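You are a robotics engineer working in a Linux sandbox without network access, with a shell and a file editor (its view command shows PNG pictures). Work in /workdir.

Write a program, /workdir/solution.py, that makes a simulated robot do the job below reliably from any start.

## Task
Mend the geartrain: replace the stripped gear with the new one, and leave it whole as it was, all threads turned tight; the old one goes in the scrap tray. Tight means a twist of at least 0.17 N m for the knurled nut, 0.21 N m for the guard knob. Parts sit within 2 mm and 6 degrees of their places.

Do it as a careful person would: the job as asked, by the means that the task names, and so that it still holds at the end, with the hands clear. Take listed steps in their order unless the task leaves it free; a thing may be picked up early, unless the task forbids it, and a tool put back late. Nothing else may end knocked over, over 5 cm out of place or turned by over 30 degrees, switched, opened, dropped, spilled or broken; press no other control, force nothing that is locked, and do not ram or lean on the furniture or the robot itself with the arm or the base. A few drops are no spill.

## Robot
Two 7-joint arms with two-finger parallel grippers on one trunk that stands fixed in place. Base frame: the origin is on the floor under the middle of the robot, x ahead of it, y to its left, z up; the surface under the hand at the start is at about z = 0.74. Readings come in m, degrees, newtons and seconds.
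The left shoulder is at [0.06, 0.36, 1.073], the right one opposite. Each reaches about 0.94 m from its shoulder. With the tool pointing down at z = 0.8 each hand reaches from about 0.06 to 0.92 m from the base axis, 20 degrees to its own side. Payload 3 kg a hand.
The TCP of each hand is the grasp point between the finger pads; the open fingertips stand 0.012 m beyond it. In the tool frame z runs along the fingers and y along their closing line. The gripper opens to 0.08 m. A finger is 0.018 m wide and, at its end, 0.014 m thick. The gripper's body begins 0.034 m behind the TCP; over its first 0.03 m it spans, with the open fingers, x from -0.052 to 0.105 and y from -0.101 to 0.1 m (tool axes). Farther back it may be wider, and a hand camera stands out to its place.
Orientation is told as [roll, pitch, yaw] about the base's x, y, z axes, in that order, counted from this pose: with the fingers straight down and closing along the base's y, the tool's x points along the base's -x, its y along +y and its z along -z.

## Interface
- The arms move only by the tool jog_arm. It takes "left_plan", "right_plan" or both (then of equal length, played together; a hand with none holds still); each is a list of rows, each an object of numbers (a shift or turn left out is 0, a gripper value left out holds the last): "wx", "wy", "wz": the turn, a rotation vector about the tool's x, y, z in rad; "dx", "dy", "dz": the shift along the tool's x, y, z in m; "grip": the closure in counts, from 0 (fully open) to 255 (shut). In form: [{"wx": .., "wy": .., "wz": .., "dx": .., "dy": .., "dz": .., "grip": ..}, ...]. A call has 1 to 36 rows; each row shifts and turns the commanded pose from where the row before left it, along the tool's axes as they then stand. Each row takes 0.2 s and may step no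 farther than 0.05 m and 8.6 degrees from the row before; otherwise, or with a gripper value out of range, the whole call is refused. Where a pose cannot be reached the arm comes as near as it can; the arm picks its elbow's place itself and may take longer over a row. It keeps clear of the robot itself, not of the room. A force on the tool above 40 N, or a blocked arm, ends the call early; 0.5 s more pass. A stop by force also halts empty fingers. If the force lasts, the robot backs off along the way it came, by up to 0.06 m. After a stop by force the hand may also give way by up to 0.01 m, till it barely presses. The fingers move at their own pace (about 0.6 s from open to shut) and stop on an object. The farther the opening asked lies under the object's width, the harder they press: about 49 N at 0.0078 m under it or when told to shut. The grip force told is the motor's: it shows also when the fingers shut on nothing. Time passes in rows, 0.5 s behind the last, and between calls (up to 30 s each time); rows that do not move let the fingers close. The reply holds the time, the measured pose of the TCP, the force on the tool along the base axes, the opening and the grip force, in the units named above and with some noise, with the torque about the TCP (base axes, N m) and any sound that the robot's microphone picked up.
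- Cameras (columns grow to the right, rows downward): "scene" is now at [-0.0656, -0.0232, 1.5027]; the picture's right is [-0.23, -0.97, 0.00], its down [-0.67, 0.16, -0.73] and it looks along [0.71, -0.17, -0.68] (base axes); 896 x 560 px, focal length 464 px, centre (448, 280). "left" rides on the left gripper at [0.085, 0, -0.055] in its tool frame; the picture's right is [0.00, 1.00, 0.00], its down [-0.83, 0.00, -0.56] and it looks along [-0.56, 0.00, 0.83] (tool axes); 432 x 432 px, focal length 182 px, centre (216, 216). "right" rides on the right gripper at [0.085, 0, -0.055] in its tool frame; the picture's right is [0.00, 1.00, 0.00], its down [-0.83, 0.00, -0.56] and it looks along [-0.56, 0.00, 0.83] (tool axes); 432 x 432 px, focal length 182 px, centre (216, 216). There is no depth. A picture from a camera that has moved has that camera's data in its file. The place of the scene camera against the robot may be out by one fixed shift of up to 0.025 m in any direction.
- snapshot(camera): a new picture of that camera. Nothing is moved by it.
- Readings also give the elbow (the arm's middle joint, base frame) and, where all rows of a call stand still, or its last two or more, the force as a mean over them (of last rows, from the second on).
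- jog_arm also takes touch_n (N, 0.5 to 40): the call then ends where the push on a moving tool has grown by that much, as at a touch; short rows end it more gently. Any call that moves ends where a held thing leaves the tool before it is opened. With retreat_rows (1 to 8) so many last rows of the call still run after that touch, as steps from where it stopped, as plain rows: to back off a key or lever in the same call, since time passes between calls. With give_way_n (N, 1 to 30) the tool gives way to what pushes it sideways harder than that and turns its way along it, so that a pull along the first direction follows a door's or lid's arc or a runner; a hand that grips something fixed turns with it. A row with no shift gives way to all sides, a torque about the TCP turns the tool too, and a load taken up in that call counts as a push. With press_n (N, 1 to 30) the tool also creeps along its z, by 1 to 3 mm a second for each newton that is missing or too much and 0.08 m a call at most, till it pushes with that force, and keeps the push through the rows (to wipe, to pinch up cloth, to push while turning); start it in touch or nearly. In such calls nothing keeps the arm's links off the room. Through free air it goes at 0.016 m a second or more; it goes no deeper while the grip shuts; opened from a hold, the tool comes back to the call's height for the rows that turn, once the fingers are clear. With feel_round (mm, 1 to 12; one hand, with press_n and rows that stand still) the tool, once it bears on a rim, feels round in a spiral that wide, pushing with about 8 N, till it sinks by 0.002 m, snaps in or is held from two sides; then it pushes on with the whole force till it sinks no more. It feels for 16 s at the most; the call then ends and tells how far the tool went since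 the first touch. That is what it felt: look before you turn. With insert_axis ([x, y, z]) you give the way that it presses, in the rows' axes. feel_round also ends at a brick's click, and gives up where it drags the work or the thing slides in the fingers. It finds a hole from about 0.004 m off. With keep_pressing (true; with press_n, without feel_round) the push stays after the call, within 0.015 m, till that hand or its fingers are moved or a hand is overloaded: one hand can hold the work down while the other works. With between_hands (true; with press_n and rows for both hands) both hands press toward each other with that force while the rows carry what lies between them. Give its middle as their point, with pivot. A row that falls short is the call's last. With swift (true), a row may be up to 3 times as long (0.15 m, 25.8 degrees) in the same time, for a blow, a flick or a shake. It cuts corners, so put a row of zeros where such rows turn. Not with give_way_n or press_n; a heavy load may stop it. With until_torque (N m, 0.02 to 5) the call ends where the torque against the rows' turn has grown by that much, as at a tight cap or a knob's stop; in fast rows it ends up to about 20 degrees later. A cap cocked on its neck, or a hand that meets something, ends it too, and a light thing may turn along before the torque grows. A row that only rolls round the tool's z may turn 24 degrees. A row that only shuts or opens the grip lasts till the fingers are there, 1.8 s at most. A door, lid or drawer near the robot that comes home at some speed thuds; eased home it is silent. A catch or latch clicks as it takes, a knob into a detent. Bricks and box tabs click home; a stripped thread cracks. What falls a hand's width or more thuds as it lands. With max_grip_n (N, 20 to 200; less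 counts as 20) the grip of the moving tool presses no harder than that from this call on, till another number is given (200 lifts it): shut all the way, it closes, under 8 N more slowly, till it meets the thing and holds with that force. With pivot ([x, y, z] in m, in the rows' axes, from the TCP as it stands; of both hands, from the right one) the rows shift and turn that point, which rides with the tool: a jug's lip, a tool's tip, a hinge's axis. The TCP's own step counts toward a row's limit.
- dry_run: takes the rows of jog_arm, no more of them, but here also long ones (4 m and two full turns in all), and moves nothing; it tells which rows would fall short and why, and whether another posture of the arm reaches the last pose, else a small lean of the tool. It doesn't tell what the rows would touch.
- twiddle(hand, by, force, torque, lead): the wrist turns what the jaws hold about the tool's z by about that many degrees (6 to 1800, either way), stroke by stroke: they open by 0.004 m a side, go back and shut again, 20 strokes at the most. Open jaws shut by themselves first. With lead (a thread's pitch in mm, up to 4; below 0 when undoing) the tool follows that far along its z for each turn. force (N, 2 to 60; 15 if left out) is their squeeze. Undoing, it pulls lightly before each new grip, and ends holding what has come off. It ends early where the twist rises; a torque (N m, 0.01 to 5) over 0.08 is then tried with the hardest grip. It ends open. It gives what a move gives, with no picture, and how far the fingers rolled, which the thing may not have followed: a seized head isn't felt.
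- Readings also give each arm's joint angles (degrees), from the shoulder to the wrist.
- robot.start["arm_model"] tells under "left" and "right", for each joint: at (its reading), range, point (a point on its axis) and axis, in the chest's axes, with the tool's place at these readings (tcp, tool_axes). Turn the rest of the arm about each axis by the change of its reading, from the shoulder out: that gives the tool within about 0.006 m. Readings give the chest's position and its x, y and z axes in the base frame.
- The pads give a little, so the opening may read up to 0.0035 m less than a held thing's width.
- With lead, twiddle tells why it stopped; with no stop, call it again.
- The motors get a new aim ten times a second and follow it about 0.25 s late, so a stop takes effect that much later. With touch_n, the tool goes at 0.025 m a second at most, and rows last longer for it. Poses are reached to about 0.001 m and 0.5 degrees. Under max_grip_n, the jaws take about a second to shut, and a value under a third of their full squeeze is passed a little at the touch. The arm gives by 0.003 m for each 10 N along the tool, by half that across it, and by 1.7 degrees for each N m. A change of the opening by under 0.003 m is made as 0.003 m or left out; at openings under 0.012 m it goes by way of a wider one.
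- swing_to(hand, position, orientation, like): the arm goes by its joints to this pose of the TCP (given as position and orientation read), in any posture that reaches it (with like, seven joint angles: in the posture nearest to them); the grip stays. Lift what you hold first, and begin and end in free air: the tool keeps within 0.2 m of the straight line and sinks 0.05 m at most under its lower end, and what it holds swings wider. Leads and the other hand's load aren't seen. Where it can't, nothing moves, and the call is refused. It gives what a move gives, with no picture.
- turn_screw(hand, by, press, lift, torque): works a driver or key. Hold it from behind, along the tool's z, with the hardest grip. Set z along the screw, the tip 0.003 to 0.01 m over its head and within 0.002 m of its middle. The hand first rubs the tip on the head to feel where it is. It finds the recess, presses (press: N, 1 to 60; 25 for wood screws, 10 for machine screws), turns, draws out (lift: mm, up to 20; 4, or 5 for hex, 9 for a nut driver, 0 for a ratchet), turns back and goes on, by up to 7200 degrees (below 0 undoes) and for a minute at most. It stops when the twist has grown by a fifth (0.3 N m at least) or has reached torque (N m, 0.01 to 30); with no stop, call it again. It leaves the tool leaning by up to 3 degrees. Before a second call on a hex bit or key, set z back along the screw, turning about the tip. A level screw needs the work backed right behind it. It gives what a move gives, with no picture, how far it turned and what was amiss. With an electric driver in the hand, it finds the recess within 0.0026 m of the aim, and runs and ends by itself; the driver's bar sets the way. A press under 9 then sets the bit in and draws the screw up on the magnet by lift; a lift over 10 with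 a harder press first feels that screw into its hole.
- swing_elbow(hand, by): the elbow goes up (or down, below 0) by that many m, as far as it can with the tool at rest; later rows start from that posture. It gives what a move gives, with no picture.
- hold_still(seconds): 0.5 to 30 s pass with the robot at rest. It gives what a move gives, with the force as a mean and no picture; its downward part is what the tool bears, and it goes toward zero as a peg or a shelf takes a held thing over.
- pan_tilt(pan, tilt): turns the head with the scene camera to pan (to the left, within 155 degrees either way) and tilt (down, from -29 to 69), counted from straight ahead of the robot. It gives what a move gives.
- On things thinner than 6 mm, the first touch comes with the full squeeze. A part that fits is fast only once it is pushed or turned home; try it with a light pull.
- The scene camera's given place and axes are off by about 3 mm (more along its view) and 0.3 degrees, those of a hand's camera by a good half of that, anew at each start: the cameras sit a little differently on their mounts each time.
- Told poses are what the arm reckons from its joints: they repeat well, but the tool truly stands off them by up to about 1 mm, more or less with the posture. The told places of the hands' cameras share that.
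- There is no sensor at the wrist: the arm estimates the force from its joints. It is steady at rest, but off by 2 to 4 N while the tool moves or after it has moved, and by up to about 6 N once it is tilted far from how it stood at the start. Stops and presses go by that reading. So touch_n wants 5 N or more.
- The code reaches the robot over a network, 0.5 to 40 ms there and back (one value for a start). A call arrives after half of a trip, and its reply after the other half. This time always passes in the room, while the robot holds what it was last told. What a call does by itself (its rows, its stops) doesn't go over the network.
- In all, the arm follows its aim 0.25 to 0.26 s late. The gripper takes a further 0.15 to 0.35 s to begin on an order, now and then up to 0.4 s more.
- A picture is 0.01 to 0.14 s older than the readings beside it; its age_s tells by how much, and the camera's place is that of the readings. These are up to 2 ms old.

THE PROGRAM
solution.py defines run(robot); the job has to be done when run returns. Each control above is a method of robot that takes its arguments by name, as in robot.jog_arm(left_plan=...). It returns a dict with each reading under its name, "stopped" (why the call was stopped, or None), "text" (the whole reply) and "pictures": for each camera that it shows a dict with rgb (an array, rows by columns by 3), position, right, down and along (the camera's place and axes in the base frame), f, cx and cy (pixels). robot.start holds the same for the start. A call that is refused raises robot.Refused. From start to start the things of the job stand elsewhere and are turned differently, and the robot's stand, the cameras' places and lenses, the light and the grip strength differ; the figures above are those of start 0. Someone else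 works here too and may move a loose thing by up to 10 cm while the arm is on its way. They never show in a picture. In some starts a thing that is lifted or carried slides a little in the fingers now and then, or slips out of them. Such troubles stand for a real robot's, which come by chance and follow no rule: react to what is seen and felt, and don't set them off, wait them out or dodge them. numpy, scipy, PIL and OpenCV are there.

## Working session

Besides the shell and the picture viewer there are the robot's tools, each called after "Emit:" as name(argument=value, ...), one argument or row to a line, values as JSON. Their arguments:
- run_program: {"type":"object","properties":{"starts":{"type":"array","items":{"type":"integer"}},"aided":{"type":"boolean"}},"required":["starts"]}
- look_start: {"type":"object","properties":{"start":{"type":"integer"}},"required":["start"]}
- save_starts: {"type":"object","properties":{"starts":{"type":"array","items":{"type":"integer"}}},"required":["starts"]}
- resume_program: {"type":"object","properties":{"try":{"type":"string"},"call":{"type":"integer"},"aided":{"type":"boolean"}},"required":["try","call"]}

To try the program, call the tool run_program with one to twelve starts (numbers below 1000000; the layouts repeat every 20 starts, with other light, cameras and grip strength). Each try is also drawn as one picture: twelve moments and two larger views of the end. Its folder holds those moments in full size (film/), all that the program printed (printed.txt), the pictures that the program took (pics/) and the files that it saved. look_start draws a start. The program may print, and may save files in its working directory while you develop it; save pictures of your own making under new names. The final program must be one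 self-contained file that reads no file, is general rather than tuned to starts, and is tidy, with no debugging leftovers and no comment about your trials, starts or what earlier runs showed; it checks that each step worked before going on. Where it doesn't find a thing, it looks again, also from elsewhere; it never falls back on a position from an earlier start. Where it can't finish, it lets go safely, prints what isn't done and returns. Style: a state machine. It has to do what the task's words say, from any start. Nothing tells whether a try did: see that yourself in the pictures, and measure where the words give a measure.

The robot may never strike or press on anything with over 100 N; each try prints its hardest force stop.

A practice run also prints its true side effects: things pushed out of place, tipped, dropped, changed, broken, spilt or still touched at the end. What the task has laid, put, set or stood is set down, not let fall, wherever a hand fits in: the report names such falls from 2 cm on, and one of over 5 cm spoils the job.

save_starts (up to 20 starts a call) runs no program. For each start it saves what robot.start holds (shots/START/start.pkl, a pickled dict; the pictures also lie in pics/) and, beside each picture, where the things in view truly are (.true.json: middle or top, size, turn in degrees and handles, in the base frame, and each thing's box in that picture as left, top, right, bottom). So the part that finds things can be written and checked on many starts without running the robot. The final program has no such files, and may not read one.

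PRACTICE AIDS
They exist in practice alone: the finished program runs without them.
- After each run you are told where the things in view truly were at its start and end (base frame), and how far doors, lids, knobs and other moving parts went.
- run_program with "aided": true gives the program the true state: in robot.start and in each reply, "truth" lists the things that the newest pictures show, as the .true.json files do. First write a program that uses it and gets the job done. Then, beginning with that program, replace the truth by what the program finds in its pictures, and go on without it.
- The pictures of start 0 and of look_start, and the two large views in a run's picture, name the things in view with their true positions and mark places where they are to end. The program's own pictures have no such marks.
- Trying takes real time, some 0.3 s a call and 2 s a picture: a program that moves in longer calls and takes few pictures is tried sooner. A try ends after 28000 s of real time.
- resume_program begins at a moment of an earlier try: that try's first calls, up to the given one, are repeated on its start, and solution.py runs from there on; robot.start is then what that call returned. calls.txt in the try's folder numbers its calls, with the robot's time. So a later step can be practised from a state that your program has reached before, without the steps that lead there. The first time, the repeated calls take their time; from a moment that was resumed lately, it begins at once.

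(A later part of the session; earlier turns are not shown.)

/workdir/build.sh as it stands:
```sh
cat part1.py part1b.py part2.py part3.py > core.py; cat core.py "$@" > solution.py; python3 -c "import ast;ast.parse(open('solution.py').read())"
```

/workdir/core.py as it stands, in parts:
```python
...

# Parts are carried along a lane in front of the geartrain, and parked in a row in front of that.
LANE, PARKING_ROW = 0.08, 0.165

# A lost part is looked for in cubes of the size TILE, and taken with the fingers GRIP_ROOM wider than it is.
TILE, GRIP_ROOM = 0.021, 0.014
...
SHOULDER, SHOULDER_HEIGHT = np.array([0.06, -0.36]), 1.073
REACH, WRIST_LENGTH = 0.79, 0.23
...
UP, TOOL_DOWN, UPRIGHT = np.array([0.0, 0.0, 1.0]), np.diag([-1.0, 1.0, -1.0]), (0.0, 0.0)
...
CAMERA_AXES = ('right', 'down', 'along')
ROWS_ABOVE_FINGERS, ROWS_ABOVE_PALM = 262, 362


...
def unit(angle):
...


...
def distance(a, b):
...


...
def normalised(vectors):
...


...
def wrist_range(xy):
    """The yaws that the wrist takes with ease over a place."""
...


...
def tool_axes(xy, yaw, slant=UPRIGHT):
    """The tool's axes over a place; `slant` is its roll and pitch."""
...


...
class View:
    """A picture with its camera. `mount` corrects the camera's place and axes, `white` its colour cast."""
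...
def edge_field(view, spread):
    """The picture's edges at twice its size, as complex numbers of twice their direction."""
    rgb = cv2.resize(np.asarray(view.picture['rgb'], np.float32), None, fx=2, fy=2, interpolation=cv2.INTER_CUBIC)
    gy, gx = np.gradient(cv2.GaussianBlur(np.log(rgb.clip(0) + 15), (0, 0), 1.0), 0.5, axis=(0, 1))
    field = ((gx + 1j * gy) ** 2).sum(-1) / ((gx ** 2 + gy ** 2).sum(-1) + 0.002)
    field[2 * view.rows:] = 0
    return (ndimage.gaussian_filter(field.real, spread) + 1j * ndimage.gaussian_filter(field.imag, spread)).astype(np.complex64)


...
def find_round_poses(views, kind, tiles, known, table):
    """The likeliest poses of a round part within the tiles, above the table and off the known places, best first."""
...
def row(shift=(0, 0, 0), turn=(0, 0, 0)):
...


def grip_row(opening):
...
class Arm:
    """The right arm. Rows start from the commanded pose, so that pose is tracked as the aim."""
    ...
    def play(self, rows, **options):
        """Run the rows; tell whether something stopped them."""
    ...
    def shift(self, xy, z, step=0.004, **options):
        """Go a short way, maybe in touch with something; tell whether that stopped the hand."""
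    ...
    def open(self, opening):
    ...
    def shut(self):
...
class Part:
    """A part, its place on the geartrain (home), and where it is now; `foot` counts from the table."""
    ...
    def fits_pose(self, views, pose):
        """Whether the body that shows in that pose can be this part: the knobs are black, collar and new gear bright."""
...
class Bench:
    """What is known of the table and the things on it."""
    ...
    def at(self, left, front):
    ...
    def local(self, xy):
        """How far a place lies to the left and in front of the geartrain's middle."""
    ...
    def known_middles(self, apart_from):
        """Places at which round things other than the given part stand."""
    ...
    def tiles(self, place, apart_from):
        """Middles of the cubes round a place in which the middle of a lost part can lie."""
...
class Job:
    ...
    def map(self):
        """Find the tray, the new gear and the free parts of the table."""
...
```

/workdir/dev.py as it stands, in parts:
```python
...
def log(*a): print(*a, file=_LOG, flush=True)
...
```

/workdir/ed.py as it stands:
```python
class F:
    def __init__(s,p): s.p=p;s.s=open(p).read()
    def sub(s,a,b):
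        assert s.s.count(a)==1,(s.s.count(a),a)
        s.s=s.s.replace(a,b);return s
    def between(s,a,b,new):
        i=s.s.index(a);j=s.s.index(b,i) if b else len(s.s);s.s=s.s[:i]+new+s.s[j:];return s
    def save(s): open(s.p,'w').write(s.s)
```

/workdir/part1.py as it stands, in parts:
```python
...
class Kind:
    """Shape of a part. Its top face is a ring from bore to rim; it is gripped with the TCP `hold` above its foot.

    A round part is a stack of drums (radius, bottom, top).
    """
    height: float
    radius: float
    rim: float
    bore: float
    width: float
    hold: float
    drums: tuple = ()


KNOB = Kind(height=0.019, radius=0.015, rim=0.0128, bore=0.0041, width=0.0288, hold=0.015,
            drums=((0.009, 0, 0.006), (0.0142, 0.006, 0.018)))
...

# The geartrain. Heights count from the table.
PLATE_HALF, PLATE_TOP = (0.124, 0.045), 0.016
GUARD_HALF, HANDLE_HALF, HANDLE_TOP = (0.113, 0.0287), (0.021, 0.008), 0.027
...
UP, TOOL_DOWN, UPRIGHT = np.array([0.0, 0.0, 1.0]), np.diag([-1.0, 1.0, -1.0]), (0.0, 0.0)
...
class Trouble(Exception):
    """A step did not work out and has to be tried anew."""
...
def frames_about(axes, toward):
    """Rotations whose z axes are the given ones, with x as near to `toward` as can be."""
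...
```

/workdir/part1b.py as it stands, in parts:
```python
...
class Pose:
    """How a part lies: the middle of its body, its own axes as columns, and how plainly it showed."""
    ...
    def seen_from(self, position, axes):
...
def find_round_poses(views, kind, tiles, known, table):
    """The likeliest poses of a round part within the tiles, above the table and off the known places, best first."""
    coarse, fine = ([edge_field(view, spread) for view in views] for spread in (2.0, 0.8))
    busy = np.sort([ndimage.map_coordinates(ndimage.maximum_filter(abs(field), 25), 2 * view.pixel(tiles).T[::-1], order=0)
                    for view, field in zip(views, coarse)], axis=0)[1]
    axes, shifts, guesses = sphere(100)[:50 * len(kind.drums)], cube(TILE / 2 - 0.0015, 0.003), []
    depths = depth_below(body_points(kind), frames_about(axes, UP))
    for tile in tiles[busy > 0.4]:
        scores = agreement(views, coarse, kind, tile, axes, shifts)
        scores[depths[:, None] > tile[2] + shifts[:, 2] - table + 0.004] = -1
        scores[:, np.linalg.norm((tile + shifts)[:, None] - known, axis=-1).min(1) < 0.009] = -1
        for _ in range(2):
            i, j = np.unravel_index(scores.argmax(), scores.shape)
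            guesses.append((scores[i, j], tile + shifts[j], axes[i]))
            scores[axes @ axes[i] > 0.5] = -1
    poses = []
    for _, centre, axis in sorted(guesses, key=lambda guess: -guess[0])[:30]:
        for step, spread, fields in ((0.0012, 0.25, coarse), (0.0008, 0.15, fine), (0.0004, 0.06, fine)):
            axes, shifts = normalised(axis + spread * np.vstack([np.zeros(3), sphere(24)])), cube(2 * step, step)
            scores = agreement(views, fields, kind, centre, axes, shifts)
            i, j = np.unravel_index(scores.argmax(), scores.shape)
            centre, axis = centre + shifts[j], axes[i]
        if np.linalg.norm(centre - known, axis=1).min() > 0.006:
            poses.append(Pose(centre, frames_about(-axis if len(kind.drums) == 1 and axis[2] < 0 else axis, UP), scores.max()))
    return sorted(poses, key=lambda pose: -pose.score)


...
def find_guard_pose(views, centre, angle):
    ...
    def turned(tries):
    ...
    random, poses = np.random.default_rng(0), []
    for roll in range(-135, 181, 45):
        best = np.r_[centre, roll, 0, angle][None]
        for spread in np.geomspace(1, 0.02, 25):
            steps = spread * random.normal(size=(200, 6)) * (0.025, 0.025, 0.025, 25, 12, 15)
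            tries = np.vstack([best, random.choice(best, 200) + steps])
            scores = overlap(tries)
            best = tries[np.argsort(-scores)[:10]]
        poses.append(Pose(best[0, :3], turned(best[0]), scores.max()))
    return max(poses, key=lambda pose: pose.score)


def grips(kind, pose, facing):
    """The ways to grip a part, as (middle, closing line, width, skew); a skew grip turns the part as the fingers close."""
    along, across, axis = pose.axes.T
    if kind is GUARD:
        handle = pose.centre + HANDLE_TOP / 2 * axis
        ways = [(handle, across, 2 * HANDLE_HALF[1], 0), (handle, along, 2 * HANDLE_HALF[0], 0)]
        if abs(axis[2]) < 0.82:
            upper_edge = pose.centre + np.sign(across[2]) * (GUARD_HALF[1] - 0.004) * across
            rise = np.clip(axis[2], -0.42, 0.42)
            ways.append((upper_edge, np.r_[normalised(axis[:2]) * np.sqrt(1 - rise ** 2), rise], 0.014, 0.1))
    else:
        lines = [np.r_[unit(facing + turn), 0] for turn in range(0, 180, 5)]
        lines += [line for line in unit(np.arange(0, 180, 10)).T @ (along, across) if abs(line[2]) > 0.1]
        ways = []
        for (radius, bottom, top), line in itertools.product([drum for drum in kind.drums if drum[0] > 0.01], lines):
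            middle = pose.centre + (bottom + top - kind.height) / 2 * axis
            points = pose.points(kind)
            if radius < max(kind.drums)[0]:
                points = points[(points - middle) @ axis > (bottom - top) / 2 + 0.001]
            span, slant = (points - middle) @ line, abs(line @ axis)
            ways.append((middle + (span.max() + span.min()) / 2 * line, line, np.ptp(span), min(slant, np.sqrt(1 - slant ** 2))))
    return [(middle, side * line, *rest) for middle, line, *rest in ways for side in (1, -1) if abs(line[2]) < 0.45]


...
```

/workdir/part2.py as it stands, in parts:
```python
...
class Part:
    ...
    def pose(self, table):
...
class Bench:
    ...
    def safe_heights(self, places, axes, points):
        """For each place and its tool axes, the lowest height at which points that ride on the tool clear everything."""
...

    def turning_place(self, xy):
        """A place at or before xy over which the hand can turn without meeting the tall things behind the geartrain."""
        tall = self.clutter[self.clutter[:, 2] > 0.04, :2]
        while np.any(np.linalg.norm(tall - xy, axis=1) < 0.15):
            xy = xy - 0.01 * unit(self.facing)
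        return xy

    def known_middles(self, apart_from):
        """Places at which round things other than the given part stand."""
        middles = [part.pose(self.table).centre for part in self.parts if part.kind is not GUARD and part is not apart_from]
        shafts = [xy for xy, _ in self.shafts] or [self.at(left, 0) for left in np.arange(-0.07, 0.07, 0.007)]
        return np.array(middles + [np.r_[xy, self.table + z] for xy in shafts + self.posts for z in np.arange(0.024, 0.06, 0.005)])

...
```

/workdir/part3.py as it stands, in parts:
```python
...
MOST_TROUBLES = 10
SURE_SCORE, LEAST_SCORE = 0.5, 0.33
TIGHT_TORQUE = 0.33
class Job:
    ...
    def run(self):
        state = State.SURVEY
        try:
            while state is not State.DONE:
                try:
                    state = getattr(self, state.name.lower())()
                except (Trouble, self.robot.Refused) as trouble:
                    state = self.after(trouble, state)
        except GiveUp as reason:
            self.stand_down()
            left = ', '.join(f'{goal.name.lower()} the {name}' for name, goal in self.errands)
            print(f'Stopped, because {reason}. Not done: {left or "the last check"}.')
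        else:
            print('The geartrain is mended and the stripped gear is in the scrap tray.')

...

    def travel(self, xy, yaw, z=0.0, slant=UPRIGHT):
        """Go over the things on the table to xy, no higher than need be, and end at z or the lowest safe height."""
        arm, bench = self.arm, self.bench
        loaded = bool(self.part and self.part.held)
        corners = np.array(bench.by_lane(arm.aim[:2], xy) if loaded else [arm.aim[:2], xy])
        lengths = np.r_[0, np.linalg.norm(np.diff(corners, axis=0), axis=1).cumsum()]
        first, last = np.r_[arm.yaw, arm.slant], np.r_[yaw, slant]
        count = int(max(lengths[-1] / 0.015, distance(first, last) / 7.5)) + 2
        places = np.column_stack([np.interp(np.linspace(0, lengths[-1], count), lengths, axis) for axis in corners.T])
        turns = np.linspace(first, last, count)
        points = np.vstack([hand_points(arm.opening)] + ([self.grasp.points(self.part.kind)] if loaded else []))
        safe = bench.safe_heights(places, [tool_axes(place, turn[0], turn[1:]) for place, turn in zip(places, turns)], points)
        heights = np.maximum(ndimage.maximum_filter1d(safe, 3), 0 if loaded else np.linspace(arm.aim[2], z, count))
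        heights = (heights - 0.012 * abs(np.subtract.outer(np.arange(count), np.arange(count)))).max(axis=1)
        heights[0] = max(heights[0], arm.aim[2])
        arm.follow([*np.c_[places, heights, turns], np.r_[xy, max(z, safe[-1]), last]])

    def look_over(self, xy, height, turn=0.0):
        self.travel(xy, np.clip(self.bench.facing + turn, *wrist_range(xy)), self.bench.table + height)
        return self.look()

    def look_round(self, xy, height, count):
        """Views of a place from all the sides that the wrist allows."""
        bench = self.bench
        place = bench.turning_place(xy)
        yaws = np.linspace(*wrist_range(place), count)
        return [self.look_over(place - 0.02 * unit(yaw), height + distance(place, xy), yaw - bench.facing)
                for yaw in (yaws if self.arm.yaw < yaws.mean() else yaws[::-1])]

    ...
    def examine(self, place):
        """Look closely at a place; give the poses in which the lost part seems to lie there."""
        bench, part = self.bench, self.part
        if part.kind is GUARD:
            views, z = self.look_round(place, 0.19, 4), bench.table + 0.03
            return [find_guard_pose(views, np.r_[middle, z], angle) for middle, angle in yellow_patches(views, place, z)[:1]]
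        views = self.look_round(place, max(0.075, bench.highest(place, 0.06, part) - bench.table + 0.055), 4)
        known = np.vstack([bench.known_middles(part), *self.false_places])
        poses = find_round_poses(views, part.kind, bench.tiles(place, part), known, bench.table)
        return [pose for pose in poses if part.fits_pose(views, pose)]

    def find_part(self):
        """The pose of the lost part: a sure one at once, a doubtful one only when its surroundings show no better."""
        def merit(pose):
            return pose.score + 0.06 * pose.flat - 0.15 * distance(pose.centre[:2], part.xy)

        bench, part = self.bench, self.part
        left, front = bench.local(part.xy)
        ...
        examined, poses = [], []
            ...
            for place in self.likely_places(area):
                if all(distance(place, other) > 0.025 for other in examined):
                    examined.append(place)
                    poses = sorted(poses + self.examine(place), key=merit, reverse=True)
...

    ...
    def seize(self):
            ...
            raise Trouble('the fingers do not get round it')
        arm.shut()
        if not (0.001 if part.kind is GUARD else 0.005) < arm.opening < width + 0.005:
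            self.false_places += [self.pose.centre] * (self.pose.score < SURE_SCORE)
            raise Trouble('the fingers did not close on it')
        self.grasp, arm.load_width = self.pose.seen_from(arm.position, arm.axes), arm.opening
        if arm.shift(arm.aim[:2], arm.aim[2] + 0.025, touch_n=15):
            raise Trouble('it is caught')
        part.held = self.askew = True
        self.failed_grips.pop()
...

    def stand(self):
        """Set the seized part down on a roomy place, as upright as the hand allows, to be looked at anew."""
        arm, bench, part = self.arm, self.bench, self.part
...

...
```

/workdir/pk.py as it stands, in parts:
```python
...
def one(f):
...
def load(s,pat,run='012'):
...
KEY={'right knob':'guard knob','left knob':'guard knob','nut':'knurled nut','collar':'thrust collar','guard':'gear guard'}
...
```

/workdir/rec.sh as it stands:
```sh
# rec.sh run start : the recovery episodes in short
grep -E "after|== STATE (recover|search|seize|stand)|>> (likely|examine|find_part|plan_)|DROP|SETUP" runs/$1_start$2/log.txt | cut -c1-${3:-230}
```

```bash
cd /workdir && mkdir -p bak3 && cp part*.py bak3/ && cp core.py bak3/core_old.py && cat > e1.py <<'EOF'
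from ed import F
F('part1.py').sub("ROWS_ABOVE_FINGERS, ROWS_ABOVE_PALM = 262, 362\n","ROWS_ABOVE_FINGERS, ROWS_ABOVE_PALM, COLUMNS_BETWEEN_FINGERS = 262, 362, (156, 276)\n")\
 .sub("# Parts are carried along a lane in front of the geartrain, and parked in a row in front of that.\nLANE, PARKING_ROW = 0.08, 0.165\n",
      "# Parts are carried along a lane in front of the geartrain, and parked in a row in front of that.\n# Tall things stand behind the back line.\nLANE, PARKING_ROW, BACK_LINE = 0.08, 0.165, -0.12\n").save()
F('part1b.py').sub('''    """The picture's edges at twice its size, as complex numbers of twice their direction."""''','''    """The picture's edges at twice its size, as complex numbers of twice their direction, without the open hand's."""''')\
 .sub("    field[2 * view.rows:] = 0\n","    left, right = COLUMNS_BETWEEN_FINGERS\n    field[2 * ROWS_ABOVE_PALM:] = field[2 * ROWS_ABOVE_FINGERS:, :2 * left] = field[2 * ROWS_ABOVE_FINGERS:, 2 * right:] = 0\n").save()
EOF
python3 e1.py && sh build.sh && cat > x1.py <<'EOF'
import sys,re,glob,importlib.util
from pk import *
from multiprocessing import Pool
import core as new
sp=importlib.util.spec_from_file_location('old','bak3/core_old.py');old=importlib.util.module_from_spec(sp);sys.modules['old']=old;sp.loader.exec_module(old)
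cv2.setNumThreads(1)
def setup(M,run,s,ds):
    K={'right knob':M.KNOB,'left knob':M.KNOB,'nut':M.NUT,'collar':M.COLLAR,'stripped gear':M.GEAR,'new gear':M.GEAR,'guard':M.GUARD}
    KN={'guard knob':M.KNOB,'knurled nut':M.NUT,'thrust collar':M.COLLAR,'stripped gear':M.GEAR,'new gear':M.GEAR}
    m=np.load(f"runs/{run}_start{s}/map.npz");c=m['centre'];name=ds[0]['part']['name']
    b=M.Bench([c-(0,.096),c+(0,.096)]);b.bare,b.seen,b.clutter=m['bare'],m['seen'],m['clutter'];b.table=ds[0]['table']
    T={}
    for d in ds:
        for t in d['truth']:
            if 'centre' in t: T[(t['name'],tuple(t['centre']))]=t
    T=list(T.values());mine=[t for t in T if t['name']==KEY.get(name,name)]
    if not mine: return None
    t0=min(mine,key=lambda t:M.distance(t['centre'][:2],ds[0]['part']['xy']));me=np.array(t0['centre'])
    tray=[t for t in T if t['name']=='scrap tray'];b.tray=(np.array(tray[0]['centre'][:2]),tray[0]['yaw']) if tray else (b.at(.26,0),90)
    if 'knob' not in name: b.shafts=[(b.at(-.046,0),28),(b.at(.054,0),20)]
    for t in T:
        p=np.array(t['centre'])
        if M.distance(p,me)<.003: continue
        if t['name'] in KN and not any(M.distance(p[:2],b.at(u,0))<.004 for u in (-.046,.054)):
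            k=KN[t['name']];b.parts.append(M.Part(t['name'],k,b.at(.008,0),p[:2],p[2]-k.height/2-b.table,mounted=p[2]>.765))
        if t['name']=='gear guard': b.parts.append(M.Part('guard',M.GUARD,None,p[:2],p[2]-.0135-b.table,t['yaw'],mounted=p[2]>.8))
    part=M.Part(name,K[name],b.at(.008,0),ds[0]['p'][:2],0.0,rusty='stri' in name);b.parts.append(part)
    return b,part,me,t0
def sets(run,want):
    for d in sorted(glob.glob(f'runs/{run}_start*')):
        fs=sorted(glob.glob(d+'/*examine*.pkl'),key=lambda f:int(f.split('/')[-1].split('_')[0]))
        n=[int(f.split('/')[-1].split('_')[0]) for f in fs];k=0
        while k+3<len(fs):
            if n[k+3]==n[k]+3:
                nm=pickle.load(open(fs[k],'rb'))['part']['name']
                if nm!='guard' and want in nm: yield run,d.split('start')[1],fs[k:k+4]
                k+=4
            else: k+=1
def go(e):
    run,s,fs=e;ds=[one(f) for f in fs];out=''
    place=np.mean([d['p'][:2]-0.02*d['R'][:2,0] for d in ds],0)
    for M in (old,new):
        r=setup(M,run,s,ds)
        if not r: return None
        b,part,me,t=r
        if abs(place-me[:2]).max()>.05: return None
        views=[M.View(d['pic'],d['mount'],d['white'],262) for d in ds]
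        poses=[p for p in M.find_round_poses(views,part.kind,b.tiles(place,part),b.known_middles(part),b.table) if part.fits_pose(views,p)]
        T=[p for p in poses if M.distance(p.centre,me)<.004 and min(abs(p.tilt-t['tilt']),abs(180-p.tilt-t['tilt']) if len(part.kind.drums)==1 else 99)<20];Fa=[p for p in poses if M.distance(p.centre,me)>.01]
        out+=f" | T {T[0].score if T else 0:.2f} F {Fa[0].score if Fa else 0:.2f}"+(' !' if poses and (not T or poses[0] is not T[0]) else '')
    return f"{run} {s} {fs[0].split('/')[-1][:3]} {part.name} {(b.local(me[:2])*1e3).round().astype(int)} z{(me[2]-.74)*1e3:.0f} t{t['tilt']}"+out
if __name__=='__main__':
    D=[e for run in sys.argv[2:] for e in sets(run,sys.argv[1])]
    with Pool(2) as p: print(*filter(None,p.map(go,D,1)),sep='\n')
EOF
export OMP_NUM_THREADS=1; time python3 x1.py gear 018 019
```

```text
018 201 105 new gear [-193   80] z11 t0 | T 0.58 F 0.23 | T 0.56 F 0.22
018 202 059 stripped gear [153  79] z11 t0 | T 0.57 F 0.22 | T 0.57 F 0.32
018 202 075 new gear [ 23 144] z11 t0 | T 0.57 F 0.22 | T 0.57 F 0.27
018 203 093 stripped gear [31 80] z11 t0 | T 0.55 F 0.27 | T 0.55 F 0.35
018 203 108 new gear [-273  103] z11 t0 | T 0.54 F 0.22 | T 0.55 F 0.23
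018 203 118 new gear [-89  80] z11 t0 | T 0.56 F 0.31 | T 0.56 F 0.32
018 205 071 new gear [-183  -75] z11 t0 | T 0.58 F 0.25 | T 0.58 F 0.29
018 205 089 new gear [-183  -45] z11 t0 | T 0.54 F 0.21 | T 0.55 F 0.30
018 206 090 new gear [ 7 25] z46 t61 | T 0.40 F 0.33 | T 0.43 F 0.33
018 206 125 new gear [-292  140] z11 t0 | T 0.59 F 0.22 | T 0.59 F 0.23
018 210 053 stripped gear [ 7 76] z11 t0 | T 0.56 F 0.23 | T 0.56 F 0.30
018 210 129 new gear [-301   81] z11 t0 | T 0.51 F 0.18 | T 0.58 F 0.24
018 211 103 stripped gear [-3 37] z28 t7 | T 0.62 F 0.32 | T 0.62 F 0.32
018 211 110 stripped gear [-3 37] z28 t7 | T 0.60 F 0.28 | T 0.60 F 0.28
018 211 117 stripped gear [-293  139] z11 t0 | T 0.51 F 0.23 | T 0.51 F 0.22
018 211 124 stripped gear [-291  140] z11 t0 | T 0.49 F 0.20 | T 0.49 F 0.19
019 200 098 stripped gear [ 2 68] z20 t21 | T 0.47 F 0.26 | T 0.48 F 0.25
019 200 102 stripped gear [ 2 68] z20 t21 | T 0.48 F 0.26 | T 0.48 F 0.26
019 200 106 stripped gear [ 2 68] z20 t21 | T 0.46 F 0.20 | T 0.46 F 0.00
019 200 177 stripped gear [-292  143] z11 t0 | T 0.49 F 0.20 | T 0.49 F 0.22
019 200 195 new gear [  5 106] z11 t0 | T 0.52 F 0.31 | T 0.52 F 0.37
019 216 057 stripped gear [9 1] z31 t0 | T 0.40 F 0.27 | T 0.40 F 0.27
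019 216 061 stripped gear [9 1] z31 t0 | T 0.37 F 0.00 | T 0.37 F 0.00
019 216 111 new gear [ 14 110] z11 t180 | T 0.51 F 0.24 | T 0.54 F 0.28
019 216 118 new gear [-290  134] z28 t90 | T 0.29 F 0.17 | T 0.39 F 0.23
019 216 137 new gear [-290  134] z28 t90 | T 0.00 F 0.14 ! | T 0.44 F 0.20
019 219 075 new gear [ 5 22] z46 t67 | T 0.39 F 0.32 | T 0.42 F 0.30
019 219 142 new gear [ 5 22] z46 t67 | T 0.42 F 0.31 | T 0.43 F 0.33
019 219 169 new gear [ 5 22] z46 t67 | T 0.37 F 0.30 | T 0.42 F 0.28
019 219 204 new gear [ 5 22] z46 t67 | T 0.40 F 0.33 | T 0.42 F 0.33
019 219 259 new gear [-299  139] z11 t0 | T 0.56 F 0.22 | T 0.56 F 0.21
real	2m35.405s
user	4m30.355s
sys	0m31.716s
```

```bash
cd /workdir && cat > e2.py <<'EOF'
from ed import F
F('part1b.py').between("            rise = np.clip(axis[2], -0.42, 0.42)","    else:\n        lines",
"""            for rise in np.clip(axis[2], -0.42, 0.42) * np.array([1, 0.5, 0]):
                line = np.r_[normalised(axis[:2]) * np.sqrt(1 - rise ** 2), rise]
                ways.append((upper_edge, line, 0.014, 0.1 + 0.3 * abs(axis[2] - rise)))
""").save()
F('part2.py').between("    def turning_place(self, xy):","    def known_middles",
'''    def turning_place(self, xy):
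        """The place nearest to xy over which the upright hand can turn all round."""
        left, front = self.local(xy)
        outward = self.at(left, max(front, BACK_LINE + 0.14)) - SHOULDER
        return SHOULDER + outward * min(1.0, (REACH - 0.03) / np.linalg.norm(outward))

''').save()
F('part3.py').sub("""        except GiveUp as reason:
""","""        except Exception as reason:
""").sub('''    def travel(self, xy, yaw, z=0.0, slant=UPRIGHT):
''','''    def travel(self, xy, yaw, z=0.0, slant=UPRIGHT, headroom=0.0):
''').sub('''        safe = bench.safe_heights(places, [tool_axes(place, turn[0], turn[1:]) for place, turn in zip(places, turns)], points)
''','''        axes = [tool_axes(place, turn[0], turn[1:]) for place, turn in zip(places, turns)]
        safe = bench.safe_heights(places, axes, points) + headroom
''').sub('''        self.travel(xy, np.clip(self.bench.facing + turn, *wrist_range(xy)), self.bench.table + height)
''','''        """A view from over a place; the way there leaves room for a lost part that lies on top of something."""
        self.travel(xy, np.clip(self.bench.facing + turn, *wrist_range(xy)), self.bench.table + height, headroom=0.02)
''').sub('''        return [self.look_over(place - 0.02 * unit(yaw), height + distance(place, xy), yaw - bench.facing)
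''','''        height += min(distance(place, xy) / 2, 0.04)
        return [self.look_over(place - 0.02 * unit(yaw), height, yaw - bench.facing)
''').sub('''        return [pose for pose in poses if part.fits_pose(views, pose)]
''','''        return [pose for pose in poses if bench.local(pose.centre[:2])[1] > BACK_LINE and part.fits_pose(views, pose)]
''').sub('''                if all(distance(place, other) > 0.025 for other in examined):
''','''                if bench.local(place)[1] > BACK_LINE and all(distance(place, other) > 0.025 for other in examined):
''').sub('''            self.false_places += [self.pose.centre] * (self.pose.score < SURE_SCORE)
''','''            if self.pose.score < SURE_SCORE:
                self.false_places.append(self.pose.centre)
''').save()
EOF
python3 e2.py && sh build.sh && sed -i 's/    except Exception: print(traceback.*/    except Exception: print(traceback.format_exc()[-500:]); log(traceback.format_exc())\n_sd = Job.stand_down\ndef _sd2(self): log(traceback.format_exc()); return _sd(self)\nJob.stand_down = _sd2/' dev.py && tail -8 dev.py; sh rec.sh 019 214 170 | head -40
```

```text
    if _s is not State.DONE: _state(_s.name.lower())
def run(robot):
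    r = _Robot(robot); j = Job(r); r.job = j
    try: j.run()
    except Exception: print(traceback.format_exc()[-500:]); log(traceback.format_exc())
_sd = Job.stand_down
def _sd2(self): log(traceback.format_exc()); return _sd(self)
Job.stand_down = _sd2
DROP right knob local [-97.0, 51.0] z 114
   > after State.RECOVER
== STATE recover right knob
== STATE search right knob
   >> likely_places [[0.584, -0.364], [0.665, -0.32], [0.665, -0.23], [0.81, -0.184], [0.841, -0.241], [0.662, -0.088], [0.794, -0.137]] cpu 0.3
   >> examine [] cpu 4.8
   >> examine ['c [0.6746, -0.292, 0.7606] axis [-0.23, 0.3, 0.93] tilt 22 score 0.30', 'c [0.6728, -0.2928, 0.7616] axis [-0.14, 0.42, 0.9] tilt 26 score 0.30'] cpu 8.4
   >> examine ['c [0.651, -0.189, 0.7584] axis [-0.99, -0.09, -0.1] tilt 96 score 0.29'] cpu 9.3
   > after State.RECOVER
== STATE recover right knob
== STATE search right knob
   >> likely_places [[0.613, -0.199], [0.584, -0.364], [0.665, -0.32], [0.838, -0.293], [0.665, -0.23], [0.657, -0.088], [0.841, -0.233], [0.826, -0.177]] cpu 0.3
   >> examine ['c [0.6537, -0.1596, 0.7616] axis [0.76, -0.5, 0.43] tilt 65 score 0.32', 'c [0.6389, -0.2428, 0.7702] axis [0.98, 0.03, 0.22] tilt 77 score 0.32'] cpu 6.7
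   >> examine ['c [0.6375, -0.3549, 0.7508] axis [-0.02, 0.92, 0.39] tilt 67 score 0.26'] cpu 4.5
   >> examine ['c [0.6766, -0.2936, 0.7602] axis [-0.45, 0.24, 0.86] tilt 31 score 0.27'] cpu 10.5
   >> examine ['c [0.8797, -0.348, 0.8026] axis [0.78, 0.16, 0.6] tilt 53 score 0.28', 'c [0.8603, -0.332, 0.8458] axis [0.16, -0.98, -0.13] tilt 98 score 0.24'] cpu 7.3
   >> examine [] cpu 10.3
   >> examine [] cpu 7.2
   >> examine [] cpu 5.6
   > after State.RECOVER
== STATE recover right knob
== STATE search right knob
   > after State.RECOVER
== STATE recover right knob
== STATE search right knob
   >> likely_places [[0.614, -0.2], [0.584, -0.364], [0.665, -0.32], [0.665, -0.23], [0.848, -0.284], [0.661, -0.088], [0.846, -0.216], [0.828, -0.167]] cpu 0.3
   >> examine ['c [0.6518, -0.1584, 0.7644] axis [0.8, -0.37, 0.47] tilt 62 score 0.36', 'c [0.6492, -0.1632, 0.7688] axis [-0.89, 0.07, -0.45] tilt 117 score 0.33'] cpu 
   >> examine [] cpu 4.3
   >> examine ['c [0.677, -0.292, 0.7618] axis [-0.44, 0.21, 0.87] tilt 29 score 0.27'] cpu 8.8
   >> examine ['c [0.6514, -0.1884, 0.758] axis [-0.99, -0.11, -0.12] tilt 97 score 0.30'] cpu 10.0
   >> examine [] cpu 6.0
   >> examine ['c [0.6769, -0.0415, 0.7652] axis [-0.03, -0.91, -0.41] tilt 114 score 0.38', 'c [0.6687, -0.0415, 0.7652] axis [-0.03, -0.91, -0.41] tilt 114 score 0.38']
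   >> examine [] cpu 4.6
   > after State.RECOVER
== STATE recover right knob
== STATE search right knob
   >> likely_places [[0.584, -0.364], [0.665, -0.32], [0.665, -0.23], [0.847, -0.282], [0.655, -0.088], [0.849, -0.237]] cpu 0.3
   >> examine [] cpu 3.9
   >> examine ['c [0.6756, -0.2922, 0.7628] axis [-0.35, 0.29, 0.89] tilt 27 score 0.27', 'c [0.675, -0.2928, 0.7614] axis [-0.34, 0.4, 0.85] tilt 32 score 0.27'] cpu 9.2
   >> examine ['c [0.6518, -0.1888, 0.7572] axis [-0.99, -0.11, -0.12] tilt 97 score 0.32'] cpu 9.4
```

```bash
cd /workdir && cat > e3.py <<'EOF'
from ed import F
F('part1.py').sub("""    A round part is a stack of drums (radius, bottom, top).
""","""    A round part is a stack of drums (radius, bottom, top). In plain view, its outline scores about `match`.
""").sub("    hold: float\n","    hold: float\n    match: float\n")\
 .between("KNOB = Kind(","\n# The geartrain.","""KNOB = Kind(height=0.019, radius=0.015, rim=0.0128, bore=0.0041, width=0.0288, hold=0.015, match=0.67,
            drums=((0.009, 0, 0.006), (0.0142, 0.006, 0.018)))
NUT = Kind(height=0.013, radius=0.012, rim=0.0111, bore=0.0043, width=0.0217, hold=0.014, match=0.85,
           drums=((0.0113, 0, 0.013),))
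COLLAR = Kind(height=0.008, radius=0.012, rim=0.0120, bore=0.0043, width=0.0229, hold=0.0138, match=0.75,
              drums=((0.012, 0, 0.008),))
GEAR = Kind(height=0.022, radius=0.028, rim=0.0128, bore=0.0069, width=0.0253, hold=0.025, match=0.56,
            drums=((0.026, 0, 0.010), (0.0128, 0.010, 0.022)))
GUARD = Kind(height=0.005, radius=0.029, rim=0.0290, bore=0.0048, width=0.0136, hold=0.020, match=0.65)
""").save()
F('part1b.py').sub("            poses.append(Pose(centre, frames_about(-axis if len(kind.drums) == 1 and axis[2] < 0 else axis, UP), scores.max()))\n",
"""            axis = -axis if len(kind.drums) == 1 and axis[2] < 0 else axis
            poses.append(Pose(centre, frames_about(axis, UP), scores.max() / kind.match))
""").sub("turned(best[0]), scores.max()))","turned(best[0]), scores.max() / GUARD.match))").save()
F('part3.py').sub("SURE_SCORE, LEAST_SCORE = 0.5, 0.33","SURE_SCORE, LEAST_SCORE = 0.8, 0.62")\
 .sub("pose.score + 0.06 * pose.flat - 0.15 * distance","pose.score + 0.08 * pose.flat - 0.2 * distance")\
 .between("        arm.shut()\n        if not (0.001 if part.kind is GUARD else 0.005)","        part.held = self.askew = True",
'''        arm.shut()
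        if not (0.001 if part.kind is GUARD else 0.005) < arm.opening < width + 0.005:
            self.doubt_pose('the fingers did not close on it')
        self.grasp, arm.load_width = self.pose.seen_from(arm.position, arm.axes), arm.opening
        if arm.shift(arm.aim[:2], arm.aim[2] + 0.025, touch_n=15):
            self.doubt_pose('it is caught')
''').sub('''    def stand(self):
''','''    def doubt_pose(self, trouble):
        """Raise the trouble; unless the part showed plainly, something else was taken for it."""
        if self.pose.score < SURE_SCORE:
            self.false_places.append(self.pose.centre)
        raise Trouble(trouble)

    def stand(self):
''').save()
EOF
python3 e3.py && cat > tray.py <<'EOF'

# ======================= INJECTED DROP OVER THE TRAY =======================
_orig_feel = Arm.feel_down
def _feel(self, z, touch_n=7):
    j = self.robot.job
    if sys._getframe(1).f_code.co_name == 'scrap' and not hasattr(j, 'tray_dropped'):
        j.tray_dropped = True; w = self.load_width; self.load_width = None
        log('DROP over tray', self.position)
        self.play([grip_row(self.opening + 0.007), row(), row(), row()]); self.load_width = w
        self.play([grip_row(0)])
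    return _orig_feel(self, z, touch_n)
Arm.feel_down = _feel
EOF
sh build.sh dev.py edge.py tray.py
```

```text
(no output)
```

Emit:
run_program(
  starts=[200,212,213,216,217,214],
  aided=true,
)

```text
start 200: the program ran to its end; ended at 2077 s after 1255 calls; force stops 0; side effects: none; picture: runs/020_start200/film.png
truly, at the start (base frame, m): small gear middle [0.665, -0.176, 0.771], turned -90.0 degrees; thrust collar middle [0.665, -0.176, 0.786], turned -90.0 degrees; new gear middle [0.634, -0.514, 0.751], turned -119.0 degrees; thrust collar middle [0.665, -0.222, 0.786], turned -90.0 degrees; large gear middle [0.665, -0.276, 0.771], turned -90.0 degrees; thrust collar middle [0.665, -0.276, 0.786], turned -90.0 degrees; gear guard middle [0.665, -0.23, 0.828], turned -90.0 degrees; knurled nut middle [0.665, -0.176, 0.797], turned -90.0 degrees; knurled nut middle [0.665, -0.222, 0.797], turned -90.0 degrees; knurled nut middle [0.665, -0.276, 0.797], turned -90.0 degrees; guard knob middle [0.665, -0.134, 0.829], turned -90.0 degrees; guard knob middle [0.665, -0.326, 0.829], turned -90.0 degrees; stripped gear middle [0.665, -0.222, 0.771], turned -90.0 degrees; scrap tray top [0.67, 0.03, 0.744], turned -90.0 degrees; scrap tray middle [0.67, 0.03, 0.754], turned -90.0 degrees; gear leaflet middle [0.874, -0.005, 0.873], turned -95.0 degrees
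truly, at the end (base frame, m): small gear middle [0.665, -0.175, 0.771], turned -90.0 degrees; thrust collar middle [0.665, -0.176, 0.786], turned -90.0 degrees; new gear middle [0.665, -0.222, 0.771], turned 173.0 degrees; thrust collar middle [0.665, -0.222, 0.786], turned -98.0 degrees; large gear middle [0.665, -0.276, 0.771], turned -90.0 degrees; thrust collar middle [0.665, -0.276, 0.786], turned -90.0 degrees; gear guard middle [0.665, -0.231, 0.828], turned 90.0 degrees; knurled nut middle [0.665, -0.176, 0.797], turned -90.0 degrees; knurled nut middle [0.665, -0.222, 0.797], turned -32.0 degrees; knurled nut middle [0.665, -0.276, 0.797], turned -90.0 degrees; guard knob middle [0.665, -0.134, 0.829], turned 39.0 degrees; guard knob middle [0.665, -0.326, 0.829], turned 28.0 degrees; stripped gear middle [0.663, 0.03, 0.755], turned 114.0 degrees; scrap tray top [0.67, 0.03, 0.744], turned -90.0 degrees; scrap tray middle [0.67, 0.03, 0.754], turned -90.0 degrees; fuse cover middle [0.62, 0.495, 0.776], turned -90.0 degrees
Park the right knob: it slipped out of the fingers.
Park the left knob: it slipped out of the fingers.
Park the guard: it slipped out of the fingers.
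Park the nut: it slipped out of the fingers.
Park the collar: it slipped out of the fingers.
Scrap the stripped gear: it slipped out of the fingers.
Scrap the stripped gear: it slipped out of the fingers.
Fit the new gear: it slipped out of the fingers.
Fit the nut: it slipped out of the fingers.
Fit the guard: it slipped out of the fingers.
The geartrain is mended and the stripped gear is in the scrap tray.

start 212: the program ran to its end; ended at 1571 s after 961 calls; force stops 0; side effects: scrap tray was pushed out of place; gear stripped was dropped, not set down; picture: runs/020_start212/film.png
truly, at the start (base frame, m): small gear middle [0.665, -0.076, 0.771], turned -90.0 degrees; thrust collar middle [0.665, -0.076, 0.786], turned -90.0 degrees; new gear middle [0.572, -0.426, 0.751], turned -3.0 degrees; thrust collar middle [0.665, -0.122, 0.786], turned -90.0 degrees; large gear middle [0.665, -0.176, 0.771], turned -90.0 degrees; thrust collar middle [0.665, -0.176, 0.786], turned -90.0 degrees; gear guard middle [0.665, -0.13, 0.828], turned -90.0 degrees; knurled nut middle [0.665, -0.076, 0.797], turned -90.0 degrees; knurled nut middle [0.665, -0.122, 0.797], turned -90.0 degrees; knurled nut middle [0.665, -0.176, 0.797], turned -90.0 degrees; guard knob middle [0.665, -0.034, 0.829], turned -90.0 degrees; guard knob middle [0.665, -0.226, 0.829], turned -90.0 degrees; stripped gear middle [0.665, -0.122, 0.771], turned -90.0 degrees; scrap tray top [0.67, 0.13, 0.744], turned -90.0 degrees; scrap tray middle [0.67, 0.13, 0.754], turned -90.0 degrees; gear leaflet middle [0.918, 0.166, 0.873], turned -86.0 degrees
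truly, at the end (base frame, m): small gear middle [0.665, -0.076, 0.771], turned -100.0 degrees; thrust collar middle [0.665, -0.076, 0.786], turned -90.0 degrees; new gear middle [0.665, -0.122, 0.771], turned 56.0 degrees; thrust collar middle [0.665, -0.122, 0.786], turned -127.0 degrees; large gear middle [0.665, -0.176, 0.771], turned -98.0 degrees; thrust collar middle [0.665, -0.176, 0.786], turned -90.0 degrees; gear guard middle [0.665, -0.13, 0.828], turned -90.0 degrees; knurled nut middle [0.665, -0.076, 0.797], turned -90.0 degrees; knurled nut middle [0.665, -0.122, 0.797], turned -61.0 degrees; knurled nut middle [0.665, -0.176, 0.797], turned -90.0 degrees; guard knob middle [0.665, -0.034, 0.829], turned -77.0 degrees; guard knob middle [0.665, -0.226, 0.829], turned -77.0 degrees; stripped gear middle [0.74, 0.086, 0.755], turned 137.0 degrees; scrap tray top [0.717, 0.095, 0.744], turned -150.0 degrees; scrap tray middle [0.717, 0.095, 0.754], turned -150.0 degrees; fuse cover middle [0.62, 0.595, 0.776], turned -90.0 degrees
Park the guard: it slipped out of the fingers.
Park the collar: it slipped out of the fingers.
Scrap the stripped gear: it slipped out of the fingers.
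Seize the stripped gear: the fingers did not close on it.
Seize the stripped gear: the fingers did not close on it.
Fit the new gear: it slipped out of the fingers.
Fit the collar: it slipped out of the fingers.
Fit the guard: it slipped out of the fingers.
The geartrain is mended and the stripped gear is in the scrap tray.

start 213: the program ran to its end; ended at 611 s after 330 calls; force stops 0; side effects: gear knob1 on the floor; picture: runs/020_start213/film.png
truly, at the start (base frame, m): small gear middle [0.715, 0.024, 0.771], turned -90.0 degrees; thrust collar middle [0.715, 0.024, 0.786], turned -90.0 degrees; new gear middle [0.752, -0.217, 0.751], turned 116.0 degrees; thrust collar middle [0.715, -0.022, 0.786], turned -90.0 degrees; large gear middle [0.715, -0.076, 0.771], turned -90.0 degrees; gear guard middle [0.715, -0.03, 0.828], turned -90.0 degrees; knurled nut middle [0.715, 0.024, 0.797], turned -90.0 degrees; knurled nut middle [0.715, -0.022, 0.797], turned -90.0 degrees; knurled nut middle [0.715, -0.076, 0.797], turned -90.0 degrees; guard knob middle [0.715, 0.066, 0.829], turned -90.0 degrees; guard knob middle [0.715, -0.126, 0.829], turned -90.0 degrees; stripped gear middle [0.715, -0.022, 0.771], turned -90.0 degrees; scrap tray top [0.71, 0.163, 0.744], turned 24.0 degrees; scrap tray middle [0.71, 0.163, 0.754], turned 24.0 degrees
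truly, at the end (base frame, m): small gear middle [0.715, 0.024, 0.771], turned -90.0 degrees; new gear middle [0.752, -0.217, 0.751], turned 116.0 degrees; large gear middle [0.715, -0.076, 0.771], turned -90.0 degrees; gear guard middle [0.715, -0.03, 0.828], turned -90.0 degrees; knurled nut middle [0.715, 0.024, 0.797], turned -90.0 degrees; knurled nut middle [0.715, -0.022, 0.797], turned -90.0 degrees; knurled nut middle [0.715, -0.076, 0.797], turned -90.0 degrees; guard knob middle [0.965, 0.062, 0.009], turned -97.0 degrees; guard knob middle [0.549, -0.191, 0.749], turned 159.0 degrees; stripped gear middle [0.715, -0.022, 0.771], turned -90.0 degrees; scrap tray top [0.71, 0.163, 0.744], turned 24.0 degrees; pump leaflet middle [0.966, -0.25, 0.873], turned 90.0 degrees
Park the left knob: it slipped out of the fingers.
Stopped, because the left knob is nowhere to be seen. Not done: park the left knob, park the guard, park the nut, park the collar, scrap the stripped gear, fit the new gear, fit the collar, fit the nut, fit the guard, fit the right knob, fit the left knob.

start 216: the program ran to its end; ended at 1335 s after 769 calls; force stops 0; side effects: scrap tray was pushed out of place; gear stripped was dropped, not set down; picture: runs/020_start216/film.png
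truly, at the start (base frame, m): small gear middle [0.715, -0.076, 0.771], turned -90.0 degrees; new gear middle [0.719, -0.36, 0.751], turned -103.0 degrees; large gear middle [0.715, -0.176, 0.771], turned -90.0 degrees; thrust collar middle [0.715, -0.176, 0.786], turned -90.0 degrees; gear guard middle [0.715, -0.13, 0.828], turned -90.0 degrees; knurled nut middle [0.715, -0.076, 0.797], turned -90.0 degrees; knurled nut middle [0.715, -0.122, 0.797], turned -90.0 degrees; knurled nut middle [0.715, -0.176, 0.797], turned -90.0 degrees; guard knob middle [0.715, -0.034, 0.829], turned -90.0 degrees; guard knob middle [0.715, -0.226, 0.829], turned -90.0 degrees; stripped gear middle [0.715, -0.122, 0.771], turned -90.0 degrees; scrap tray top [0.72, 0.13, 0.744], turned -90.0 degrees; scrap tray middle [0.72, 0.13, 0.754], turned -90.0 degrees
truly, at the end (base frame, m): small gear middle [0.715, -0.076, 0.771], turned -90.0 degrees; thrust collar middle [0.715, -0.076, 0.786], turned -90.0 degrees; new gear middle [0.715, -0.122, 0.771], turned -174.0 degrees; large gear middle [0.715, -0.176, 0.771], turned -89.0 degrees; thrust collar middle [0.715, -0.176, 0.786], turned -90.0 degrees; gear guard middle [0.715, -0.129, 0.829], turned -90.0 degrees; knurled nut middle [0.715, -0.076, 0.797], turned -90.0 degrees; knurled nut middle [0.715, -0.122, 0.797], turned -67.0 degrees; knurled nut middle [0.715, -0.176, 0.797], turned -90.0 degrees; guard knob middle [0.55, 0.03, 0.749], turned 155.0 degrees; guard knob middle [0.545, 0.092, 0.755], turned -111.0 degrees; stripped gear middle [0.61, 0.085, 0.755], turned -50.0 degrees; scrap tray top [0.624, 0.1, 0.744], turned -20.0 degrees; scrap tray middle [0.624, 0.1, 0.754], turned -20.0 degrees; gear leaflet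 middle [0.951, 0.112, 0.873], turned -95.0 degrees
Park the guard: it slipped out of the fingers.
Park the collar: it slipped out of the fingers.
Scrap the stripped gear: it slipped out of the fingers.
Scrap the stripped gear: it slipped out of the fingers.
Seize the stripped gear: the fingers did not close on it.
Fit the new gear: it slipped out of the fingers.
Fit the guard: it slipped out of the fingers.
Fit the right knob: it slid in the fingers.
Park the right knob: something lies where it was to be set down.
Park the right knob: something lies where it was to be set down.
Park the right knob: something lies where it was to be set down.
Park the right knob: something lies where it was to be set down.
Park the right knob: something lies where it was to be set down.
Park the right knob: something lies where it was to be set down.
Park the right knob: something lies where it was to be set down.
Park the right knob: something lies where it was to be set down.
Park the right knob: something lies where it was to be set down.
Park the right knob: something lies where it was to be set down.
Stopped, because the trouble does not end. Not done: fit the right knob, fit the left knob.

start 217: the program ran to its end; ended at 1442 s after 881 calls; force stops 0; side effects: none; picture: runs/020_start217/film.png
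truly, at the start (base frame, m): small gear middle [0.715, -0.076, 0.771], turned -90.0 degrees; thrust collar middle [0.715, -0.076, 0.786], turned -90.0 degrees; new gear middle [0.757, -0.347, 0.751], turned -52.0 degrees; thrust collar middle [0.715, -0.122, 0.786], turned -90.0 degrees; large gear middle [0.715, -0.176, 0.771], turned -90.0 degrees; thrust collar middle [0.715, -0.176, 0.786], turned -90.0 degrees; gear guard middle [0.715, -0.13, 0.828], turned -90.0 degrees; knurled nut middle [0.715, -0.076, 0.797], turned -90.0 degrees; knurled nut middle [0.715, -0.122, 0.797], turned -90.0 degrees; knurled nut middle [0.715, -0.176, 0.797], turned -90.0 degrees; guard knob middle [0.715, -0.034, 0.829], turned -90.0 degrees; guard knob middle [0.715, -0.226, 0.829], turned -90.0 degrees; stripped gear middle [0.715, -0.122, 0.771], turned -90.0 degrees; scrap tray top [0.72, 0.13, 0.744], turned -90.0 degrees; gear leaflet middle [0.914, 0.191, 0.873], turned -88.0 degrees; scrap tray middle [0.72, 0.13, 0.754], turned -90.0 degrees
truly, at the end (base frame, m): small gear middle [0.715, -0.076, 0.771], turned -90.0 degrees; thrust collar middle [0.715, -0.076, 0.786], turned -90.0 degrees; new gear middle [0.715, -0.122, 0.771], turned -7.0 degrees; thrust collar middle [0.715, -0.122, 0.786], turned 50.0 degrees; large gear middle [0.715, -0.176, 0.771], turned -90.0 degrees; thrust collar middle [0.715, -0.176, 0.786], turned -90.0 degrees; gear guard middle [0.715, -0.13, 0.828], turned -90.0 degrees; knurled nut middle [0.715, -0.076, 0.797], turned -90.0 degrees; knurled nut middle [0.715, -0.122, 0.797], turned 3.0 degrees; knurled nut middle [0.715, -0.176, 0.797], turned -90.0 degrees; guard knob middle [0.715, -0.034, 0.829], turned -69.0 degrees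; guard knob middle [0.715, -0.226, 0.829], turned -75.0 degrees; stripped gear middle [0.717, 0.129, 0.755], turned 1.0 degrees; scrap tray top [0.72, 0.13, 0.744], turned -90.0 degrees; scrap tray middle [0.72, 0.13, 0.754], turned -90.0 degrees
Park the guard: it slipped out of the fingers.
Park the nut: it slipped out of the fingers.
Park the collar: it slipped out of the fingers.
Scrap the stripped gear: it slipped out of the fingers.
Scrap the stripped gear: it slipped out of the fingers.
Fit the guard: it slipped out of the fingers.
The geartrain is mended and the stripped gear is in the scrap tray.

start 214: the program ran to its end; ended at 3772 s after 2170 calls; force stops 0; side effects: scrap tray was pushed out of place; gear stripped was dropped, not set down; picture: runs/020_start214/film.png
truly, at the start (base frame, m): small gear middle [0.665, -0.176, 0.771], turned -90.0 degrees; thrust collar middle [0.665, -0.176, 0.786], turned -90.0 degrees; new gear middle [0.584, -0.361, 0.751], turned -77.0 degrees; large gear middle [0.665, -0.276, 0.771], turned -90.0 degrees; gear guard middle [0.665, -0.23, 0.828], turned -90.0 degrees; knurled nut middle [0.665, -0.176, 0.797], turned -90.0 degrees; knurled nut middle [0.665, -0.222, 0.797], turned -90.0 degrees; knurled nut middle [0.665, -0.276, 0.797], turned -90.0 degrees; guard knob middle [0.665, -0.134, 0.829], turned -90.0 degrees; guard knob middle [0.665, -0.326, 0.829], turned -90.0 degrees; stripped gear middle [0.665, -0.222, 0.771], turned -90.0 degrees; scrap tray top [0.67, 0.03, 0.744], turned -90.0 degrees; scrap tray middle [0.67, 0.03, 0.754], turned -90.0 degrees
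truly, at the end (base frame, m): small gear middle [0.665, -0.176, 0.771], turned -90.0 degrees; thrust collar middle [0.665, -0.176, 0.786], turned -90.0 degrees; new gear middle [0.665, -0.222, 0.771], turned -21.0 degrees; thrust collar middle [0.665, -0.223, 0.786], turned -14.0 degrees; large gear middle [0.665, -0.276, 0.771], turned -90.0 degrees; thrust collar middle [0.665, -0.276, 0.786], turned -90.0 degrees; gear guard middle [0.501, -0.23, 0.754], turned -90.0 degrees; knurled nut middle [0.665, -0.176, 0.797], turned -90.0 degrees; knurled nut middle [0.665, -0.222, 0.797], turned -170.0 degrees; knurled nut middle [0.665, -0.276, 0.797], turned -90.0 degrees; guard knob middle [0.5, -0.07, 0.749], turned -72.0 degrees; guard knob middle [0.5, -0.39, 0.749], turned -80.0 degrees; stripped gear middle [0.757, -0.027, 0.755], turned 135.0 degrees; scrap tray top [0.734, -0.016, 0.744], turned -165.0 degrees; scrap tray middle [0.734, -0.016, 0.754], turned -165.0 degrees; gear leaflet middle [0.907, 0.017, 0.873], turned -88.0 degrees
Park the right knob: it slipped out of the fingers.
Park the left knob: it slipped out of the fingers.
Park the guard: it slipped out of the fingers.
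Park the collar: it slipped out of the fingers.
Scrap the stripped gear: it slipped out of the fingers.
Seize the stripped gear: the fingers did not close on it.
Seize the stripped gear: the fingers did not close on it.
Seize the stripped gear: the fingers do not get round it.
Seize the stripped gear: the fingers did not close on it.
Fit the collar: it slipped out of the fingers.
Fit the nut: it slipped out of the fingers.
Tighten the nut: it does not get tight.
Tighten the nut: it does not get tight.
Tighten the nut: it does not get tight.
Tighten the nut: it does not get tight.
Tighten the nut: it does not get tight.
Tighten the nut: it does not get tight.
Tighten the nut: it does not get tight.
Tighten the nut: it does not get tight.
Tighten the nut: it does not get tight.
Stopped, because the trouble does not end. Not done: fit the nut, fit the guard, fit the right knob, fit the left knob.
```

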